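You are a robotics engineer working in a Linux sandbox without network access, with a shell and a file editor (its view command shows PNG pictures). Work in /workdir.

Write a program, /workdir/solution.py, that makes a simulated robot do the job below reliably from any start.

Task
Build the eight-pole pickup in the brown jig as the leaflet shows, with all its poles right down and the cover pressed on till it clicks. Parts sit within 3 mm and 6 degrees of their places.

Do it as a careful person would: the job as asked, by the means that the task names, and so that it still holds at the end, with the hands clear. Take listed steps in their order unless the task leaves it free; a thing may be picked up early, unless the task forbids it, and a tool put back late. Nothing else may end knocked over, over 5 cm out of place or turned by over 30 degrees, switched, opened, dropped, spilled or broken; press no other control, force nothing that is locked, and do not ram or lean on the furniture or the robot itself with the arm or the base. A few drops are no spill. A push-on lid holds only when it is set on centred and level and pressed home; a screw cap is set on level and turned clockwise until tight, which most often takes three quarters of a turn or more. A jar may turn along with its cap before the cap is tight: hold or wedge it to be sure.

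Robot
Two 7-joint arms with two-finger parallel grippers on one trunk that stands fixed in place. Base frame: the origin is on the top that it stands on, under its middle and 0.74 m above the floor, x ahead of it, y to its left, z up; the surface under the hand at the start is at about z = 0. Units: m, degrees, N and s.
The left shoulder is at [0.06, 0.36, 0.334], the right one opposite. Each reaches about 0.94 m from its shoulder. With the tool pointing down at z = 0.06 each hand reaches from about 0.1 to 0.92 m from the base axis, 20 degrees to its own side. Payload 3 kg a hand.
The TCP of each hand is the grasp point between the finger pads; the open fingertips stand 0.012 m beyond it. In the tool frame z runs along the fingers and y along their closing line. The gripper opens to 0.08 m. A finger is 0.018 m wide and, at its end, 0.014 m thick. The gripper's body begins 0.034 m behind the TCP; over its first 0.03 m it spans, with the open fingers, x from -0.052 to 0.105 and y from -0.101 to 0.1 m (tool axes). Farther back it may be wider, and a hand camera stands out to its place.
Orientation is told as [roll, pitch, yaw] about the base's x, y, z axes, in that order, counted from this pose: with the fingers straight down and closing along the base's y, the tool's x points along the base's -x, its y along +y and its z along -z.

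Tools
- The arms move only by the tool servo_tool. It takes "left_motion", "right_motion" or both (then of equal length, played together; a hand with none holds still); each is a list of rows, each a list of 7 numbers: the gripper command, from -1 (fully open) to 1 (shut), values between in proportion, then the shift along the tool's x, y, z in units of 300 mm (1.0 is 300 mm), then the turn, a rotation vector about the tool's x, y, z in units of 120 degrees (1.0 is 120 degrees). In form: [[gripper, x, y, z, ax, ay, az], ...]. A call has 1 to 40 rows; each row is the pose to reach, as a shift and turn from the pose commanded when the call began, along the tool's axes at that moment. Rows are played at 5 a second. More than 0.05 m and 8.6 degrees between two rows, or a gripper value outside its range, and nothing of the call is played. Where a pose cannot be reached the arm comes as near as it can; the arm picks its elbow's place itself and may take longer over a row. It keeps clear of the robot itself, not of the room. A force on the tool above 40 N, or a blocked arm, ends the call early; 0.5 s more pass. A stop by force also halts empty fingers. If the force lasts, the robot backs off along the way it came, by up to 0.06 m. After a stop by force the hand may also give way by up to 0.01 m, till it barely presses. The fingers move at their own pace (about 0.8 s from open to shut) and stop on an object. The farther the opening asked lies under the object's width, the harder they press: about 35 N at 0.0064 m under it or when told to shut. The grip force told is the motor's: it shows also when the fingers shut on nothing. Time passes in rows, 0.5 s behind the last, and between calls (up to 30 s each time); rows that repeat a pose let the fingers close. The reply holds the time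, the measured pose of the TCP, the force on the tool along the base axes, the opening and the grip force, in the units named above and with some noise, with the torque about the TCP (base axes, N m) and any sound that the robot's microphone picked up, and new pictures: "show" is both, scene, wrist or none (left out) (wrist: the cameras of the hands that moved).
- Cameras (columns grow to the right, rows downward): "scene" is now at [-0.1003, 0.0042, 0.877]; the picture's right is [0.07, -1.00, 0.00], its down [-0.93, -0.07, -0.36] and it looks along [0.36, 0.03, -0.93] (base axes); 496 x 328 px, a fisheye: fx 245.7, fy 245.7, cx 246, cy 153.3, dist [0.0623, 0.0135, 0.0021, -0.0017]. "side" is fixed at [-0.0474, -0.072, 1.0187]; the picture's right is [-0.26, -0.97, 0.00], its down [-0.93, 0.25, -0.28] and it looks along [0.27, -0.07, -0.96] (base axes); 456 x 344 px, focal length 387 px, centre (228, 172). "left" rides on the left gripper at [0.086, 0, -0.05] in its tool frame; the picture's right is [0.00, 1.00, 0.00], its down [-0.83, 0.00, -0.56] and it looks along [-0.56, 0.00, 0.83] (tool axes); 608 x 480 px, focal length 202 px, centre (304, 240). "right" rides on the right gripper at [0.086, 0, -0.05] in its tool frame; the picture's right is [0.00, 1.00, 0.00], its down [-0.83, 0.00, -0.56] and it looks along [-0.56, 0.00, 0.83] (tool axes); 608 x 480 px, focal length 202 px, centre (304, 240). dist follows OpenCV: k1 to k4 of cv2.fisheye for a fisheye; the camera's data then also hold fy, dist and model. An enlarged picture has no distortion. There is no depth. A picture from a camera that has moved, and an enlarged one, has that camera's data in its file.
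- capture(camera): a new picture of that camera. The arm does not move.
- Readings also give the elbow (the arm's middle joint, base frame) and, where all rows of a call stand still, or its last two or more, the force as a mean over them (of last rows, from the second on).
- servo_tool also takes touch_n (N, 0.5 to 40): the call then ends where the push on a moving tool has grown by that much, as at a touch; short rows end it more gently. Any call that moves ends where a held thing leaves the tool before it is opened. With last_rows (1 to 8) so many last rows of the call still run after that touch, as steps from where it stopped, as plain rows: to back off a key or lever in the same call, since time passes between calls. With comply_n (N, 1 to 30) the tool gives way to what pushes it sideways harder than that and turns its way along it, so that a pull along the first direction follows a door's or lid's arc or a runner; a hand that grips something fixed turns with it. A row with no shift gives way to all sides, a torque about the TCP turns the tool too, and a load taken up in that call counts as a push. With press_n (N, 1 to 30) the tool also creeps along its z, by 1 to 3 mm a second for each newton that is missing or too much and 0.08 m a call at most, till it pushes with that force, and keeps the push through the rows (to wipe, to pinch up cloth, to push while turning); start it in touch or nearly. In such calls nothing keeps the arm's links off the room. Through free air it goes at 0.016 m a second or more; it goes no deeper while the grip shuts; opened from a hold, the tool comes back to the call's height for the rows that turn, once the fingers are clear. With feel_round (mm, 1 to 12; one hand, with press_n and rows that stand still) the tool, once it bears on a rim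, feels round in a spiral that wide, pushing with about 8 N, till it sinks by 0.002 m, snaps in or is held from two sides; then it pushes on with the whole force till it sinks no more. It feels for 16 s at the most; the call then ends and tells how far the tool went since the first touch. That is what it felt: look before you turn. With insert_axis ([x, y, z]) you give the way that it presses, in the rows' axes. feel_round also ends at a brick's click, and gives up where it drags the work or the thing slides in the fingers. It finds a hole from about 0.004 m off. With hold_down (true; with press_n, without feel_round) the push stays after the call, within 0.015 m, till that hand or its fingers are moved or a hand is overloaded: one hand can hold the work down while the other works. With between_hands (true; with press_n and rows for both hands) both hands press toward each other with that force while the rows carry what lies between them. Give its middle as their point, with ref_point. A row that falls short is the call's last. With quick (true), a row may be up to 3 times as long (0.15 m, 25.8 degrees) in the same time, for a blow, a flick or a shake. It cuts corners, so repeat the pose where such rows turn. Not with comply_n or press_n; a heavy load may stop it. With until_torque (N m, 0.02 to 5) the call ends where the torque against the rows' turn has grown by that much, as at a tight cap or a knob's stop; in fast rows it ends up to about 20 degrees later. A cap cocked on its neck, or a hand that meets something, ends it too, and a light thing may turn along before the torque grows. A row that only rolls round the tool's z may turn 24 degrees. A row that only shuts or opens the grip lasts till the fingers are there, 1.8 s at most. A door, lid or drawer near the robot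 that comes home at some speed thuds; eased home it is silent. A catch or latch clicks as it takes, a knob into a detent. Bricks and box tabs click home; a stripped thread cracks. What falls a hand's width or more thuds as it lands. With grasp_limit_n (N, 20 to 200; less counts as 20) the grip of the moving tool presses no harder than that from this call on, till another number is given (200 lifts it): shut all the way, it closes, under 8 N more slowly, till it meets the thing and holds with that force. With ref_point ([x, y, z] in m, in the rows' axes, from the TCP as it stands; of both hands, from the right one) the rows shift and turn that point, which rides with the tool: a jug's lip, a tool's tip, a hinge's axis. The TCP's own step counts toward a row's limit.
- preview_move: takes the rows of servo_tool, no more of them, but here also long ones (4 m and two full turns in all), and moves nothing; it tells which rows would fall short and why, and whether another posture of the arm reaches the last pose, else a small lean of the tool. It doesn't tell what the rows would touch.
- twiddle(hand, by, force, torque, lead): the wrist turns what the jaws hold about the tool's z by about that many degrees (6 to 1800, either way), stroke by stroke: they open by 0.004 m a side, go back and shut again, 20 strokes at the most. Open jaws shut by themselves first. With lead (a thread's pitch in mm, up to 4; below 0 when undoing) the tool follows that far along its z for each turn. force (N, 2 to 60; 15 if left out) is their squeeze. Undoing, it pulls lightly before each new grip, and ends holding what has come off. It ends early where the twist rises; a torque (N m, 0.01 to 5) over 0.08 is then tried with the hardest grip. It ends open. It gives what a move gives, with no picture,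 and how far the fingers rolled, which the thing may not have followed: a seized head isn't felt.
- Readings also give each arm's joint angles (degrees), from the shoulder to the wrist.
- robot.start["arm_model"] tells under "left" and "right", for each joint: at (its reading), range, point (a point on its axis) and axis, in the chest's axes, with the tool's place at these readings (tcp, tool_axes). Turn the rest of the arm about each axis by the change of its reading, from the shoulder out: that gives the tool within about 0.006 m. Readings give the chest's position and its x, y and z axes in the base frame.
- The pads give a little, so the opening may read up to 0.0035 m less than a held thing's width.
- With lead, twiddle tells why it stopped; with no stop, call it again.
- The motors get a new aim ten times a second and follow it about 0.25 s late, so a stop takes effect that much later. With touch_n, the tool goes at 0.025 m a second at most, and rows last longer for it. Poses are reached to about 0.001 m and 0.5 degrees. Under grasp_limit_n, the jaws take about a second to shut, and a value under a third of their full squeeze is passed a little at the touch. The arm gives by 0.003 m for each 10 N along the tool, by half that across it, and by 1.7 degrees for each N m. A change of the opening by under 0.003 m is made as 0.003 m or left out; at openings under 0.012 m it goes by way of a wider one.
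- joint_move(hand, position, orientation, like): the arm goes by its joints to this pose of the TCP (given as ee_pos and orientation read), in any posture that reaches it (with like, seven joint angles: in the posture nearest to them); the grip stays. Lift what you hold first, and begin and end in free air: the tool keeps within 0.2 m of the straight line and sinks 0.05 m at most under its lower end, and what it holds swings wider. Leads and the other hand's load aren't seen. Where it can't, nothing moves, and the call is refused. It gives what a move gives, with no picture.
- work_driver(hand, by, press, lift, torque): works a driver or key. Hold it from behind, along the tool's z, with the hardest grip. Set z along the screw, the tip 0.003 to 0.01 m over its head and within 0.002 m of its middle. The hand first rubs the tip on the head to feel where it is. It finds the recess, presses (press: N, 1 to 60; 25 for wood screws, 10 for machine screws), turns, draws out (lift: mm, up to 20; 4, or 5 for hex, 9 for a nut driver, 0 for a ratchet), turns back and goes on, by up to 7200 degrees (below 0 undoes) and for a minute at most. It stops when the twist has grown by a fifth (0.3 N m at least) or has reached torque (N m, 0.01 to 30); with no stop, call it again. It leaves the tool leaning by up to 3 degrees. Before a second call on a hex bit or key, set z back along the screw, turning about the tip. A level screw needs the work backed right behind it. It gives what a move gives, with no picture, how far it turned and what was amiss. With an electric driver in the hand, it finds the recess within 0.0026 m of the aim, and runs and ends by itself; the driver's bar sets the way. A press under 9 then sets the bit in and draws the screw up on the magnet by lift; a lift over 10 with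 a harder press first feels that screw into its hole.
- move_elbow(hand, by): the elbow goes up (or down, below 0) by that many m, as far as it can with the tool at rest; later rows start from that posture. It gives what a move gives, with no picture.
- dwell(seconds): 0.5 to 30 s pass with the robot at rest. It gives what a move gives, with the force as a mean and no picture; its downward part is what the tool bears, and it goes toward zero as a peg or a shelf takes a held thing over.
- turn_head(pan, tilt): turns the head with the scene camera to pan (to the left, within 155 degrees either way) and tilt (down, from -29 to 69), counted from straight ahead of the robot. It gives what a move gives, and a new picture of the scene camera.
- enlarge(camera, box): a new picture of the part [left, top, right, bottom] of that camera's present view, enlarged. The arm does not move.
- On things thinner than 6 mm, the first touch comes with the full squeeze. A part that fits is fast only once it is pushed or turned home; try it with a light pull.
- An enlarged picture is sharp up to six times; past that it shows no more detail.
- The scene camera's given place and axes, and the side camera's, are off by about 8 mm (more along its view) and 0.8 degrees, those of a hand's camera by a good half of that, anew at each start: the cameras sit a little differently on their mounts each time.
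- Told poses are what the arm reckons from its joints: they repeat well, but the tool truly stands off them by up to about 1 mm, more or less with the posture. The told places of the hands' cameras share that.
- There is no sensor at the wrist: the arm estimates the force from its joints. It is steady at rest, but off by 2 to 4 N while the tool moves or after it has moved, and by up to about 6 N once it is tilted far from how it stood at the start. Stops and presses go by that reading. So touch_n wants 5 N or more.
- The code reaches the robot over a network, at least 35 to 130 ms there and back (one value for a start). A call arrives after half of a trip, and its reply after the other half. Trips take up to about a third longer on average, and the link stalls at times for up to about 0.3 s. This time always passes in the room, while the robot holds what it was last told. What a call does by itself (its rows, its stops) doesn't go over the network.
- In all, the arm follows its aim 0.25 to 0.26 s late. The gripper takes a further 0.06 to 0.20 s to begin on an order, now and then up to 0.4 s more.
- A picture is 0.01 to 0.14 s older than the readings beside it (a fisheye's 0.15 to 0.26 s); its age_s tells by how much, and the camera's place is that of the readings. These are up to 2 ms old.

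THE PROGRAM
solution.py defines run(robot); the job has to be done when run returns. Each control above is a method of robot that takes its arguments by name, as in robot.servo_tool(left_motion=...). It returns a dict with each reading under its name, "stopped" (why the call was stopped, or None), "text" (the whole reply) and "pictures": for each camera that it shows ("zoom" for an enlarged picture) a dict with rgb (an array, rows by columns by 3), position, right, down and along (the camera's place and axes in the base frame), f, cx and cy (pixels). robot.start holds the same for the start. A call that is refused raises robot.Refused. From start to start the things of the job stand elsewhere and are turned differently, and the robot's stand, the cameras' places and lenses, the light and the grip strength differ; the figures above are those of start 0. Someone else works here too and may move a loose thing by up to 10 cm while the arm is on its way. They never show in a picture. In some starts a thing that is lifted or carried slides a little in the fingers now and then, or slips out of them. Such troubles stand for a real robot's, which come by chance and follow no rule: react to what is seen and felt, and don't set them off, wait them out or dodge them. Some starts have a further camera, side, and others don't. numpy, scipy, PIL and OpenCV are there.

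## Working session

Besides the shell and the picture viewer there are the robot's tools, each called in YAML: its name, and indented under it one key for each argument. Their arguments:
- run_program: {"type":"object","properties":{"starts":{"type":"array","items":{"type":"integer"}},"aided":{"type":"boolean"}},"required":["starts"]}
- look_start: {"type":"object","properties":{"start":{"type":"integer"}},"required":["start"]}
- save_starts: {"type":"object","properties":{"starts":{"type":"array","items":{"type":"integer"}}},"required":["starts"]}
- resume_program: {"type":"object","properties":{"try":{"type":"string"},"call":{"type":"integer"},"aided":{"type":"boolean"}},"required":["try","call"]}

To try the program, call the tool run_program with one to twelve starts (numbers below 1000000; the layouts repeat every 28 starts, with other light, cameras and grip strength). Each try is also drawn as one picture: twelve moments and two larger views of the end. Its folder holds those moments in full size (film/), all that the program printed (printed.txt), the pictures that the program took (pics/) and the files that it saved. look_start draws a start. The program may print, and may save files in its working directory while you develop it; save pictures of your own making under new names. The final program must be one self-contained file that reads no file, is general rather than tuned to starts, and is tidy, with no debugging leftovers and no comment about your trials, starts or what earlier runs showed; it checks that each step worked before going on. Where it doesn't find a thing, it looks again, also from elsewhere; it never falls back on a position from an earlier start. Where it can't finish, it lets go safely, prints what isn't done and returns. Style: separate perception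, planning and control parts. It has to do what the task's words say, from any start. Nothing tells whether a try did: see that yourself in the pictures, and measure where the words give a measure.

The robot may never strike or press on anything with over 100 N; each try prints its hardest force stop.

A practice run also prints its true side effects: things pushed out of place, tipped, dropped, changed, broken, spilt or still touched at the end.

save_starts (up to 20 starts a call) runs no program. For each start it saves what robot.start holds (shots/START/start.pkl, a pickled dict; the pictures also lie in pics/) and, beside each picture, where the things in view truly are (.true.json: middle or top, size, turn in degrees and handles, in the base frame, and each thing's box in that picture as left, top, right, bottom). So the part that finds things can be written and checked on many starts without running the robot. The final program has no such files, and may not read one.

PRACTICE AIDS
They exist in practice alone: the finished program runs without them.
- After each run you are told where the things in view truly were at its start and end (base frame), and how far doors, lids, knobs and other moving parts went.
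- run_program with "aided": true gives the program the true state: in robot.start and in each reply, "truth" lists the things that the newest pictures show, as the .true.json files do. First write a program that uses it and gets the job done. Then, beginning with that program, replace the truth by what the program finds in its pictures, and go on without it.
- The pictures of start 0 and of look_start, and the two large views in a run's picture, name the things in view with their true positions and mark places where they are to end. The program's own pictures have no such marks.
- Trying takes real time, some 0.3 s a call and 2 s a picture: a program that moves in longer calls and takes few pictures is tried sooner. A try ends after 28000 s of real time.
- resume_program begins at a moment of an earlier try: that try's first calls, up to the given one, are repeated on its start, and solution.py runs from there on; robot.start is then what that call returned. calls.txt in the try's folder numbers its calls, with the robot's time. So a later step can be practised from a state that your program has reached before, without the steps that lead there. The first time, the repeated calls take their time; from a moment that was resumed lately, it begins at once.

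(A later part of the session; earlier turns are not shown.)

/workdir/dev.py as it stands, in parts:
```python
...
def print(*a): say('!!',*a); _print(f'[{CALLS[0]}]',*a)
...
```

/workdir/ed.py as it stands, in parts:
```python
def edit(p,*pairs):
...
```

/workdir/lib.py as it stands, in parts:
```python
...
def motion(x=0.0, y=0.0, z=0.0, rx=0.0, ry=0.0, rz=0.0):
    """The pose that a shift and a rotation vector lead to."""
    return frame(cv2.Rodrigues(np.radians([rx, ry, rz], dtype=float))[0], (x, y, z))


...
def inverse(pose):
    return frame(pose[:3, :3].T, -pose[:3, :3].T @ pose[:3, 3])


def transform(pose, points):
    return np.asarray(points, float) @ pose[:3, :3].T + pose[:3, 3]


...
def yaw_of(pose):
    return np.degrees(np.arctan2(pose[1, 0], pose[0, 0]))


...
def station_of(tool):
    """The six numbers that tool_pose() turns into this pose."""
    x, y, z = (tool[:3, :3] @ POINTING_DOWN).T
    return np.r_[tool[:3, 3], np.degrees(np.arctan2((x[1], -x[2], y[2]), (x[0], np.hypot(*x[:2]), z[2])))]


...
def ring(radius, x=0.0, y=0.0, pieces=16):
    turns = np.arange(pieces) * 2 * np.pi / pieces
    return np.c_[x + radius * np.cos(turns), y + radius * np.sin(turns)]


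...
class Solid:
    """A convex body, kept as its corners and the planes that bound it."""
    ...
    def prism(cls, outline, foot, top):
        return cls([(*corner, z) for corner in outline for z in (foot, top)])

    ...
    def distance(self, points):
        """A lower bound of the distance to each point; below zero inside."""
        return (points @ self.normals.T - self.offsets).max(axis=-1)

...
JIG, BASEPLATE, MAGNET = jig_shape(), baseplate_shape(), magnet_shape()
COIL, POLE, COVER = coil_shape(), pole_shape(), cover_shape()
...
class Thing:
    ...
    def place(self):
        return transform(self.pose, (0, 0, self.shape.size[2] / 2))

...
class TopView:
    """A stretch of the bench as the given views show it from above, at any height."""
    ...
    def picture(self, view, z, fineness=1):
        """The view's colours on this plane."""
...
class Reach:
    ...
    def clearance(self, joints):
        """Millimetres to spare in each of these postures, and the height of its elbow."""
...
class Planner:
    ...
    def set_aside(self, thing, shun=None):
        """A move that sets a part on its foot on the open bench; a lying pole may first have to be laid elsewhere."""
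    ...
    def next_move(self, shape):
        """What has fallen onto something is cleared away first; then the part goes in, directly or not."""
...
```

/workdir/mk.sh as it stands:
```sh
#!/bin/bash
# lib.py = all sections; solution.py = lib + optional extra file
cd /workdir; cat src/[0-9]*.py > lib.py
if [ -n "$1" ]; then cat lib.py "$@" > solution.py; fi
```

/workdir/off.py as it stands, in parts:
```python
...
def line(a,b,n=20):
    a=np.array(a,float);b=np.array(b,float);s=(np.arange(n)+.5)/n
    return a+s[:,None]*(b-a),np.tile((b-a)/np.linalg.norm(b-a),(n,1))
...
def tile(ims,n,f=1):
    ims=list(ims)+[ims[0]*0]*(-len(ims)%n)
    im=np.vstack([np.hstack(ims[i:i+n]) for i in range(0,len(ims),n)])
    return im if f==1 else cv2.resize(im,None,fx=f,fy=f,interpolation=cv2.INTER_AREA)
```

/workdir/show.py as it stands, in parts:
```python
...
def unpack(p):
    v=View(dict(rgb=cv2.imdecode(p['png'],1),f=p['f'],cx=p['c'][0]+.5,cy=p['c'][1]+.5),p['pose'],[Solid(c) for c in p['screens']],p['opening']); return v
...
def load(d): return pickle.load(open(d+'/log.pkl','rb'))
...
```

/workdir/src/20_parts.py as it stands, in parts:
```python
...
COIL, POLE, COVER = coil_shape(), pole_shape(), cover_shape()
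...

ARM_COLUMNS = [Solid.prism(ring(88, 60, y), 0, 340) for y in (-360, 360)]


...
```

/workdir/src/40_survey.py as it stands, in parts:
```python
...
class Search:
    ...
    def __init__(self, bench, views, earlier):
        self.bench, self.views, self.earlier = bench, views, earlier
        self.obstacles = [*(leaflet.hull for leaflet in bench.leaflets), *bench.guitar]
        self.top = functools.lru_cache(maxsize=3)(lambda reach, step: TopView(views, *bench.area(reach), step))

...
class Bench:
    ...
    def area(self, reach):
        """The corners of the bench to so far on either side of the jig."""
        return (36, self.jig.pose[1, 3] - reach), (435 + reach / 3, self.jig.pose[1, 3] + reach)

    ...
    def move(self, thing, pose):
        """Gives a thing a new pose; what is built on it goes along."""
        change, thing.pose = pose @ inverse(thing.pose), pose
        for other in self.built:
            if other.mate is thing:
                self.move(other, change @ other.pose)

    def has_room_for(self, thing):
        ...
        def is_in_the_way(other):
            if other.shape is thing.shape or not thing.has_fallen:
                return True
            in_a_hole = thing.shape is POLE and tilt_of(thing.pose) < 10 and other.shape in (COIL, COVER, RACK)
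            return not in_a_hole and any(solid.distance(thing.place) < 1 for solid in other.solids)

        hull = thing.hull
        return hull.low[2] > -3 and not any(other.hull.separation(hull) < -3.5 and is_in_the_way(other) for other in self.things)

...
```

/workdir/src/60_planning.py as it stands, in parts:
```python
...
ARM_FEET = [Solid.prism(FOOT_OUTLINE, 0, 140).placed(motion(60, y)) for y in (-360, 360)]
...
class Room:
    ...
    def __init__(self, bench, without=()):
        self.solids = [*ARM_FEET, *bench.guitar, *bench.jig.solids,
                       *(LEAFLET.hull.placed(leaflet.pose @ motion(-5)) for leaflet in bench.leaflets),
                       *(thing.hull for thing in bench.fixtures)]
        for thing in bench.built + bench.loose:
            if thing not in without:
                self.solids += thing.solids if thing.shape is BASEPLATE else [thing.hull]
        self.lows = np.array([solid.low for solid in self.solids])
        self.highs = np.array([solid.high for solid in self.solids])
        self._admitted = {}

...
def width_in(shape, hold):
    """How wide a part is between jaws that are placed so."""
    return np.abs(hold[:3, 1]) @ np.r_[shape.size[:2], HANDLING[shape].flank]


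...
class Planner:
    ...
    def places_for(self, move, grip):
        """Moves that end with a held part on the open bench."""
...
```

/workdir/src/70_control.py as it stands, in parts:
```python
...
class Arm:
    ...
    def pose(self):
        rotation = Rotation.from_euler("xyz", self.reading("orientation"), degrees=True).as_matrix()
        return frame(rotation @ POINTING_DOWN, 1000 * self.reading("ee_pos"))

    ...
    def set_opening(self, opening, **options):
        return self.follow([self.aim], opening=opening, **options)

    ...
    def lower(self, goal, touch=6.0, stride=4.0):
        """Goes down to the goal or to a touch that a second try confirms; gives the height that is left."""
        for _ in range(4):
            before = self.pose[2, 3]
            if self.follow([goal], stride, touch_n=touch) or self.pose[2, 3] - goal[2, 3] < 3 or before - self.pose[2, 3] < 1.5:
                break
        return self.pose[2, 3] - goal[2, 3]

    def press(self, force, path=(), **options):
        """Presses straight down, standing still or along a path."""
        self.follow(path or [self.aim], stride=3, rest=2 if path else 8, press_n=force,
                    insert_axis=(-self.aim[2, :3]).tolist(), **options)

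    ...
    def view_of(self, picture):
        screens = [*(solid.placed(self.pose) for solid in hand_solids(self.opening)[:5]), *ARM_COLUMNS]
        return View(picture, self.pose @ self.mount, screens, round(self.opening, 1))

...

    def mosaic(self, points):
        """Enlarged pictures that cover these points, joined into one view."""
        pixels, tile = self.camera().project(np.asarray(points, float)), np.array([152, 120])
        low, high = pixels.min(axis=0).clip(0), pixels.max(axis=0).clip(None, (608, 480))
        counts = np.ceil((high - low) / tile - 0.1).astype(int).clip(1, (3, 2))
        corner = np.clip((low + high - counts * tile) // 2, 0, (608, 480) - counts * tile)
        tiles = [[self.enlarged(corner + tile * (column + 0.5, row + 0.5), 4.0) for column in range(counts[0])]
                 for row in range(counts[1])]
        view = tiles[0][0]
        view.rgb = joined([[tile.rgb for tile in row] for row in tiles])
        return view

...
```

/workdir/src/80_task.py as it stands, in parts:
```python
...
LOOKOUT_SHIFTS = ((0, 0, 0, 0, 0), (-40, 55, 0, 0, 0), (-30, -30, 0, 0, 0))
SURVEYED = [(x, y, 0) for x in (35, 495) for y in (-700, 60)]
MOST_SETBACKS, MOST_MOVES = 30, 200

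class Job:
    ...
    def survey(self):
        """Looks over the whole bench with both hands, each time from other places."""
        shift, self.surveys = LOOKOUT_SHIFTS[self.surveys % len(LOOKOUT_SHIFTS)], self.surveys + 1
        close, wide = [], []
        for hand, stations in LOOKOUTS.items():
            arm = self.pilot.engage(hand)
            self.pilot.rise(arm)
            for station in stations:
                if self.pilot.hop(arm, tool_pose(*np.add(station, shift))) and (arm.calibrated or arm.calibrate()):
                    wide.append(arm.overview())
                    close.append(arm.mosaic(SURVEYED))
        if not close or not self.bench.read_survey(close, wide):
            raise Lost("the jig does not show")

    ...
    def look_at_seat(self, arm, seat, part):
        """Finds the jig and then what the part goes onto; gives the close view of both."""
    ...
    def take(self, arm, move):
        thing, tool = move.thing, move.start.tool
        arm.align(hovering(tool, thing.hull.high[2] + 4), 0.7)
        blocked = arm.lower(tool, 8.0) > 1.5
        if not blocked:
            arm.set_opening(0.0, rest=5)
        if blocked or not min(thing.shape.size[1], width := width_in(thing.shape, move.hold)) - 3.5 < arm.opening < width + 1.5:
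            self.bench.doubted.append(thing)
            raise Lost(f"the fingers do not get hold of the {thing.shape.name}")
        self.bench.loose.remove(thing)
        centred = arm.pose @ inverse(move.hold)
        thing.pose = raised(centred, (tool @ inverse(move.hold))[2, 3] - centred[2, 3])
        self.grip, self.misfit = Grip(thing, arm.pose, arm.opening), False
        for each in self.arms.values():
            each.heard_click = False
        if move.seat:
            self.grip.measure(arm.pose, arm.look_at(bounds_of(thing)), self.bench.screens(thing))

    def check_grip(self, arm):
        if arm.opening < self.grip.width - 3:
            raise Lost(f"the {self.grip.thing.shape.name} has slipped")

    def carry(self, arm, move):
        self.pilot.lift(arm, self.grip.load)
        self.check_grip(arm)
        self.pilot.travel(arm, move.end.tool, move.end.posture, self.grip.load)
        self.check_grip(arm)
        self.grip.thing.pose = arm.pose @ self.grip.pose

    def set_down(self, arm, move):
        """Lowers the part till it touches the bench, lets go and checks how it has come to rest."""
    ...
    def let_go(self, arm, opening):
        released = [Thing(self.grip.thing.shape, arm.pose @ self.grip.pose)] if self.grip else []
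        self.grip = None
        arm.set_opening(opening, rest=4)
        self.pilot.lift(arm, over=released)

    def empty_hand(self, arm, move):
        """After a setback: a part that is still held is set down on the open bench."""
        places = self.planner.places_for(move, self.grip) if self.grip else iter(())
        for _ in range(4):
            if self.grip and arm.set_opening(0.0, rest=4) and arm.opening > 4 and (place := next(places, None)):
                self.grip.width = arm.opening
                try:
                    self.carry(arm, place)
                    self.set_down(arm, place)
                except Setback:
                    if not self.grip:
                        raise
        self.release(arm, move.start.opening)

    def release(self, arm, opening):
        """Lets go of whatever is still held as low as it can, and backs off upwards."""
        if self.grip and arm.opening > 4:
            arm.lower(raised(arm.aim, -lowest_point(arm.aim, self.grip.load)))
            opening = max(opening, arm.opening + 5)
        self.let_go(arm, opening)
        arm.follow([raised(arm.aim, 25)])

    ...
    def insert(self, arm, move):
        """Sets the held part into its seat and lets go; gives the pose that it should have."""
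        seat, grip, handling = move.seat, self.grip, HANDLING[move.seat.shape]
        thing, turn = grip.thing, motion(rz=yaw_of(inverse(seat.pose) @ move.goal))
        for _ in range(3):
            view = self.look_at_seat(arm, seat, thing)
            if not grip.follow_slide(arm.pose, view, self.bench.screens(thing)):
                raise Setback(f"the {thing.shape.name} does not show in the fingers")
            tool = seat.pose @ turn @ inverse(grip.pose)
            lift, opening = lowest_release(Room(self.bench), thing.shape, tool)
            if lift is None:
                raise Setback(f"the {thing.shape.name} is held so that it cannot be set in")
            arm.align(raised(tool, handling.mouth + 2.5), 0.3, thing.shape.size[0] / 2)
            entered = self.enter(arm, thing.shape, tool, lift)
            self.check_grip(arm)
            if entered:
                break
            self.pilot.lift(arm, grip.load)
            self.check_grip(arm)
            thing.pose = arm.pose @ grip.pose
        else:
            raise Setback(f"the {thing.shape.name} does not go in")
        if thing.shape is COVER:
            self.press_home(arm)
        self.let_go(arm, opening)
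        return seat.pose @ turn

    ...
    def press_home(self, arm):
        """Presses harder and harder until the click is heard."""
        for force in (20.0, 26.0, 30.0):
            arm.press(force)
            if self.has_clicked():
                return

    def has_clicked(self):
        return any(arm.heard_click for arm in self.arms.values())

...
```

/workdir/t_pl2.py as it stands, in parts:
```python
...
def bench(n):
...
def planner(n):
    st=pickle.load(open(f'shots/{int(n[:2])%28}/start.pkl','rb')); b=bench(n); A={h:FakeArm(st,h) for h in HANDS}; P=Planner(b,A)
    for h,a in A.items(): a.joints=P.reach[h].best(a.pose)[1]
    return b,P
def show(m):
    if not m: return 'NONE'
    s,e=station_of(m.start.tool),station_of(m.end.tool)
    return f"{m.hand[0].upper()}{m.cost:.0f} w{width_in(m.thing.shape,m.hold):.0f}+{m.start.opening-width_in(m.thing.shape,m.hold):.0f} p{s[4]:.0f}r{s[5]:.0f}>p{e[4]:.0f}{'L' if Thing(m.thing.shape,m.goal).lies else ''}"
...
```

View /workdir/v/a.png

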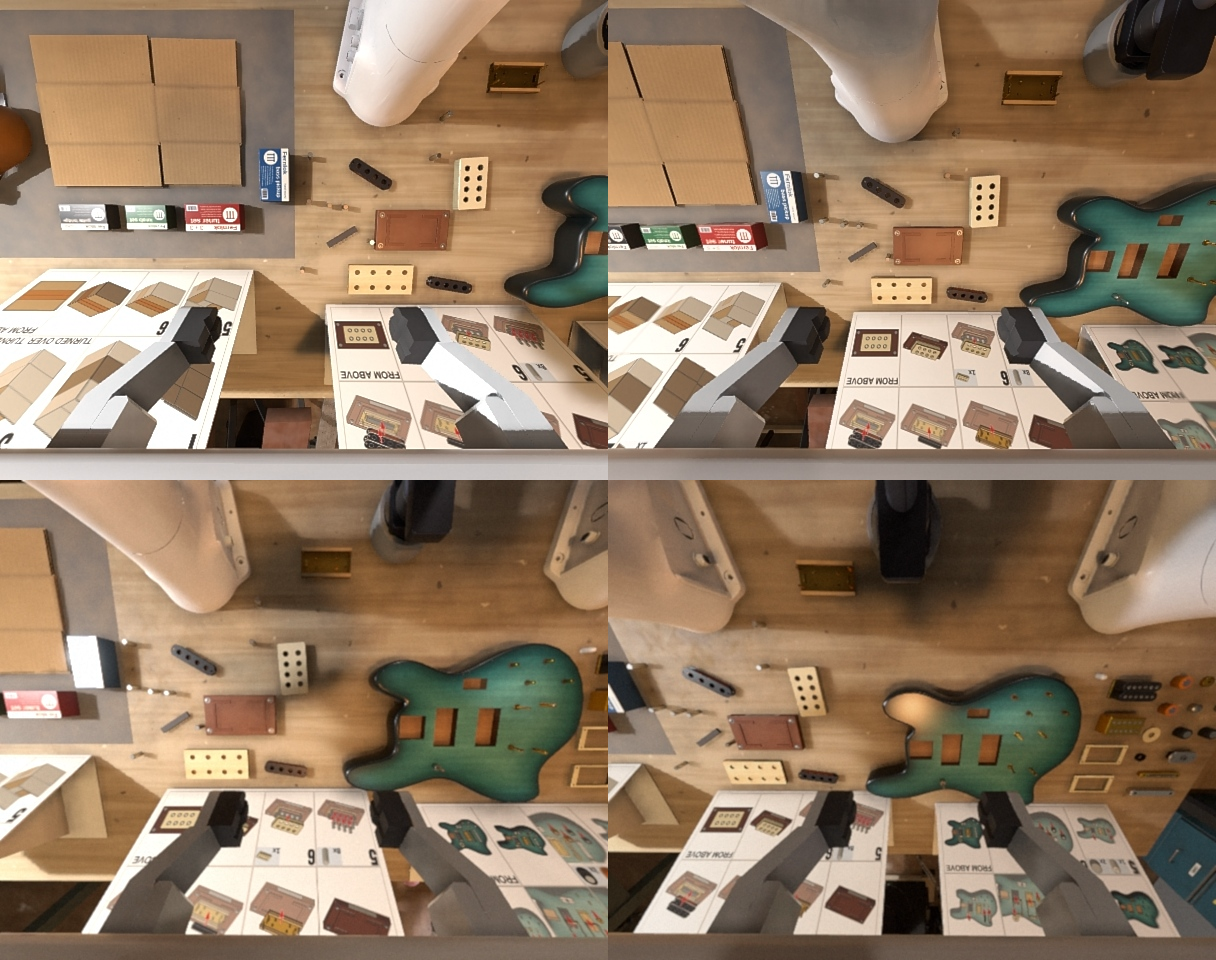

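```bash
cd /workdir && cat > q2.py <<'E'
import sys,off
from show import *
L=[e for e in load(sys.argv[1]) if e['tag']=='survey']; e=L[int(sys.argv[2])]
V=[unpack(p) for p in e['wide']]
top=TopView(V,(-160,-300),(200,200),1.0)
ims=[]
for v in V:
    im=top.picture(v,0)[:,:,::-1].copy()
    for x in range(-150,200,50): cv2.line(im,(0,x+160),(499,x+160),(0,255,0) if x==0 else (90,90,90),1)
    for y in range(-300,200,50): cv2.line(im,(y+300,0),(y+300,359),(0,255,0) if y==0 else (90,90,90),1)
    ims.append(im)
cv2.imwrite('v/a.png',off.tile(ims,2))
E
./py q2.py runs/022_start21 -1
```

```text
(no output)
```

View /workdir/v/a.png

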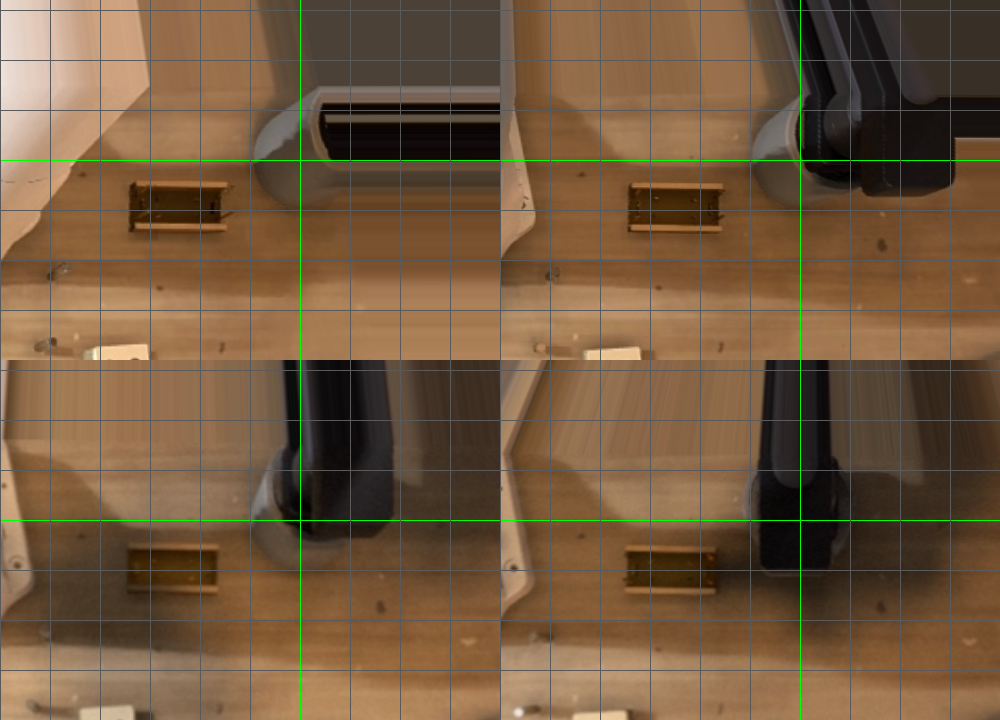

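```bash
cd /workdir && cat > e1.py <<'E'
from ed import edit
edit('20_parts.py',
'''ARM_COLUMNS = [Solid.prism(ring(88, 60, y), 0, 340) for y in (-360, 360)]
''','''TRUNK = Solid.prism(ring(50), 0, 340)
ROBOT_COLUMNS = [TRUNK, *(Solid.prism(ring(88, 60, y), 0, 340) for y in (-360, 360))]
''')
edit('70_control.py','*ARM_COLUMNS]','*ROBOT_COLUMNS]',
'''.clip(1, (3, 2))''','''.clip(1, most_tiles)''',
'''def mosaic(self, points):''','''def mosaic(self, points, most_tiles):''')
edit('60_planning.py','[*ARM_FEET, *bench.guitar','[TRUNK, *ARM_FEET, *bench.guitar')
edit('40_survey.py',
'''        return (36, self.jig.pose[1, 3] - reach), (435 + reach / 3, self.jig.pose[1, 3] + reach)''',
'''        y = self.jig.pose[1, 3]
        return (min(36, 230 - 0.75 * reach), y - reach), (435 + reach / 3, y + reach)''',
'''            return not in_a_hole and any(solid.distance(thing.place) < 1 for solid in other.solids)

        hull = thing.hull
''','''            return not in_a_hole and any(solid.distance(core) < 1 for solid in other.solids)

        hull, core = thing.hull, transform(thing.pose, (0, 0, 15)) if thing.shape is COVER else thing.place
''',
'''*bench.guitar]
        self.top''','''*bench.guitar, *ROBOT_COLUMNS]
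        self.top''')
edit('80_task.py',
'''SURVEYED = [(x, y, 0) for x in (35, 495) for y in (-700, 60)]
''','''NARROW_SURVEY = [(x, y, 0) for x in (35, 495) for y in (-700, 60)], (3, 2)
BROAD_SURVEY = [(x, y, 0) for x in (-70, 530) for y in (-780, 140)], (4, 3)
''',
'''        """Looks over the whole bench with both hands, each time from other places."""
        shift, self.surveys = LOOKOUT_SHIFTS[self.surveys % len(LOOKOUT_SHIFTS)], self.surveys + 1
        close, wide = [], []
''','''        """Looks over the bench with both hands; when it is repeated, more broadly and from other places."""
        shift, extent = LOOKOUT_SHIFTS[self.surveys % len(LOOKOUT_SHIFTS)], BROAD_SURVEY if self.surveys else NARROW_SURVEY
        close, wide, self.surveys = [], [], self.surveys + 1
''','arm.mosaic(SURVEYED)','arm.mosaic(*extent)',
'''        for _ in range(3):
            view = self.look_at_seat(arm, seat, thing)''','''        for twist in COVER_TWISTS if thing.shape is COVER else (0, 0, 0):
            view = self.look_at_seat(arm, seat, thing)''',
'''tool = seat.pose @ turn @ inverse(grip.pose)''','''tool = seat.pose @ turn @ motion(rz=twist) @ inverse(grip.pose)''',
'''            if entered:
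                break
''','''            if entered and (thing.shape is not COVER or self.press_home(arm)):
                break
''',
'''        if thing.shape is COVER:
            self.press_home(arm)
        self.let_go(arm, opening)
''','''        self.let_go(arm, opening)
''',
'''        """Presses harder and harder until the click is heard."""
        for force in (20.0, 26.0, 30.0):
            arm.press(force)
            if self.has_clicked():
                return
''','''        """Presses harder and harder; tells whether the click was heard."""
        for force in (20.0, 26.0, 30.0):
            if not self.has_clicked():
                arm.press(force)
        return self.has_clicked()
''',
'''MOST_SETBACKS, MOST_MOVES''','''COVER_TWISTS = (0.0, 1.1, -1.1, 2.2, -2.2)
MOST_SETBACKS, MOST_MOVES''',
('''        places = self.planner.places_for(move, self.grip) if self.grip else iter(())''','''        self.release(arm, move.start.opening)
'''),
'''        for place in itertools.islice(self.planner.places_for(move, self.grip), 4) if self.grip else ():
            arm.set_opening(0.0, rest=4)
            self.grip.width = arm.opening
            if arm.opening < 4:
                break
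            try:
                self.carry(arm, place)
                return self.set_down(arm, place)
            except Setback:
                if not self.grip:
                    raise
''',
'''        blocked = arm.lower(tool, 8.0) > 1.5
        if not blocked:
            arm.set_opening(0.0, rest=5)
        if blocked or not min(thing.shape.size[1], width := width_in(thing.shape, move.hold)) - 3.5 < arm.opening < width + 1.5:
''','''        blocked, width = arm.lower(tool, 8.0) > 1.5, width_in(thing.shape, move.hold)
        if not blocked:
            arm.set_opening(0.0, rest=5)
        if blocked or not min(thing.shape.size[1], width) - 3.5 < arm.opening < width + 1.5:
''')
E
cat ed.py; PYTHONPATH=/workdir python3 e1.py && ./mk.sh && grep -n -A16 "def empty_hand" src/80_task.py
```

```text
def edit(p,*pairs):
    s=open('/workdir/src/'+p).read()
    for a,b in zip(pairs[::2],pairs[1::2]):
        if isinstance(a,tuple):
            i=s.index(a[0]); j=s.index(a[1],i) if a[1] else len(s); s=s[:i]+b+s[j:]
        else:
            assert s.count(a)==1,(s.count(a),a); s=s.replace(a,b)
    open('/workdir/src/'+p,'w').write(s)
175:    def empty_hand(self, arm, move):
176-        """After a setback: a part that is still held is set down on the open bench."""
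177-        for place in itertools.islice(self.planner.places_for(move, self.grip), 4) if self.grip else ():
178-            arm.set_opening(0.0, rest=4)
179-            self.grip.width = arm.opening
180-            if arm.opening < 4:
181-                break
182-            try:
183-                self.carry(arm, place)
184-                return self.set_down(arm, place)
185-            except Setback:
186-                if not self.grip:
187-                    raise
188-        self.release(arm, move.start.opening)
189-
190-    def release(self, arm, opening):
191-        """Lets go of whatever is still held as low as it can, and backs off upwards."""
```

```bash
cd /workdir && cat > e1.py <<'E'
from ed import edit
edit('80_task.py',
'''            if entered and (thing.shape is not COVER or self.press_home(arm)):
''','''            if self.has_clicked() if thing.shape is COVER else entered:
''',
'''            self.check_grip(arm)
            if self.has_clicked()''','''            self.check_grip(arm)
            if entered and thing.shape is COVER:
                self.press_home(arm)
            if self.has_clicked()''',
'''        """Presses harder and harder; tells whether the click was heard."""''','''        """Presses harder and harder until the click is heard."""''',
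'''                arm.press(force)
        return self.has_clicked()
''','''                arm.press(force)
''')
E
PYTHONPATH=/workdir python3 e1.py && ./mk.sh && cat > q3.py <<'E'
from t_pl2 import *
b,P=planner('21r')
print([(t.shape.name,t.place.round().tolist()) for t in b.loose], len(b.built))
for pose in [motion(47,-128,rz=-91),motion(47,-128,rz=0),motion(20,-150,rz=45),motion(0,-150,rz=90),motion(0,-150,rz=0),motion(70,-200,rz=30),motion(90,-60,rz=90),motion(110,0,rz=0),motion(-20,-160,rz=60)]:
  for shape in (BASEPLATE,POLE):
    keep=b.loose; th=Thing(shape,pose); b.loose=[t for t in keep if t.shape is not shape]+[th]; t0=time.time()
    if shape is POLE: m=P.set_aside(th)
    else: m=P.next_move(BASEPLATE)
    print(shape.name,pose[:2,3],round(yaw_of(pose)),show(m),m and (m.drags,bool(m.seat),station_of(m.start.tool).round(),P.reach[m.hand].clearance(m.start.posture)[0].round()),f'{time.time()-t0:.0f}s',flush=True); b.loose=keep
E
./py q3.py
```

```text
[('cover', [237.0, -188.0, 8.0]), ('coil', [438.0, -207.0, 6.0]), ('coil', [218.0, -380.0, 6.0]), ('magnet', [338.0, -431.0, 3.0]), ('pole', [187.0, -263.0, 12.0]), ('pole', [279.0, -428.0, 12.0]), ('pole', [346.0, -376.0, 12.0]), ('pole', [276.0, -459.0, 12.0]), ('pole', [404.0, -510.0, 12.0]), ('pole', [186.0, -496.0, 12.0]), ('pole', [116.0, -250.0, 12.0]), ('pole', [269.0, -497.0, 12.0]), ('baseplate', [253.0, -234.0, 19.0])] 0
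baseplate [  47. -128.] -91 L3 w47+11 p-0r0>p0 (False, True, array([  47., -134.,   13.,   89.,   -0.,    0.]), array([7.])) 1s
pole [  47. -128.] -91 L2 w10+11 p-10r0>p-10 (False, False, array([  47., -128.,   28.,  149.,  -10.,    0.]), array([12.])) 6s
baseplate [  47. -128.] 0 L6 w47+11 p10r0>p10 (False, True, array([  81., -128.,   17.,    0.,   10.,    0.]), array([5.])) 2s
pole [  47. -128.] 0 L2 w10+11 p-10r0>p-10 (False, False, array([  47., -128.,   28.,  150.,  -10.,    0.]), array([13.])) 1s
baseplate [  20. -150.] 45 L10 w47+11 p10r0>p10 (False, False, array([  20., -150.,   15., -135.,   10.,    0.]), array([-3.])) 10s
pole [  20. -150.] 45 L2 w10+11 p-0r0>p-0 (False, False, array([  20., -150.,   27.,  135.,   -0.,    0.]), array([15.])) 3s
baseplate [   0. -150.] 90 L4 w47+11 p-0r0>p0 (False, True, array([   0., -144.,   14.,   90.,   -0.,    0.]), array([7.])) 1s
pole [   0. -150.] 90 L3 w10+11 p-0r0>p-0 (False, False, array([   0., -150.,   27.,  135.,   -0.,    0.]), array([11.])) 2s
baseplate [   0. -150.] 0 L17 w47+11 p40r0>p40 (False, False, array([  34., -150.,   19.,    0.,   40.,    0.]), array([-6.])) 7s
pole [   0. -150.] 0 L3 w10+11 p-0r0>p-0 (False, False, array([   0., -150.,   27.,  135.,   -0.,    0.]), array([11.])) 1s
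baseplate [  70. -200.] 30 L5 w47+11 p10r0>p10 (False, True, array([  92., -188.,   17.,   30.,   10.,    0.]), array([4.])) 1s
pole [  70. -200.] 30 L2 w10+11 p-10r0>p-10 (False, False, array([  70., -200.,   28.,  -90.,  -10.,    0.]), array([9.])) 1s
baseplate [ 90. -60.] 90 L6 w47+11 p20r0>p20 (False, True, array([ 90., -85.,  18., -90.,  20.,   0.]), array([4.])) 1s
pole [ 90. -60.] 90 L4 w10+11 p-27r0>p-27 (False, False, array([ 90., -60.,  30., 150., -27.,   0.]), array([12.])) 5s
baseplate [110.   0.] 0 L5 w47+11 p-0r0>p0 (False, True, array([144.,  -0.,  16., 180.,  -0.,   0.]), array([20.])) 1s
pole [110.   0.] 0 L4 w10+11 p-20r0>p-20 (False, False, array([110.,   0.,  29., 135., -20.,   0.]), array([4.])) 4s
baseplate [ -20. -160.] 60 L5 w47+11 p10r0>p10 (False, True, array([ -23., -165.,   15.,   60.,   10.,    0.]), array([4.])) 1s
pole [ -20. -160.] 60 L4 w10+11 p-0r0>p-0 (False, False, array([ -20., -160.,   27.,  -45.,   -0.,    0.]), array([5.])) 2s
```

```bash
cd /workdir && ./mk.sh dev.py && ./py -c "import solution"
```

```text
(no output)
```

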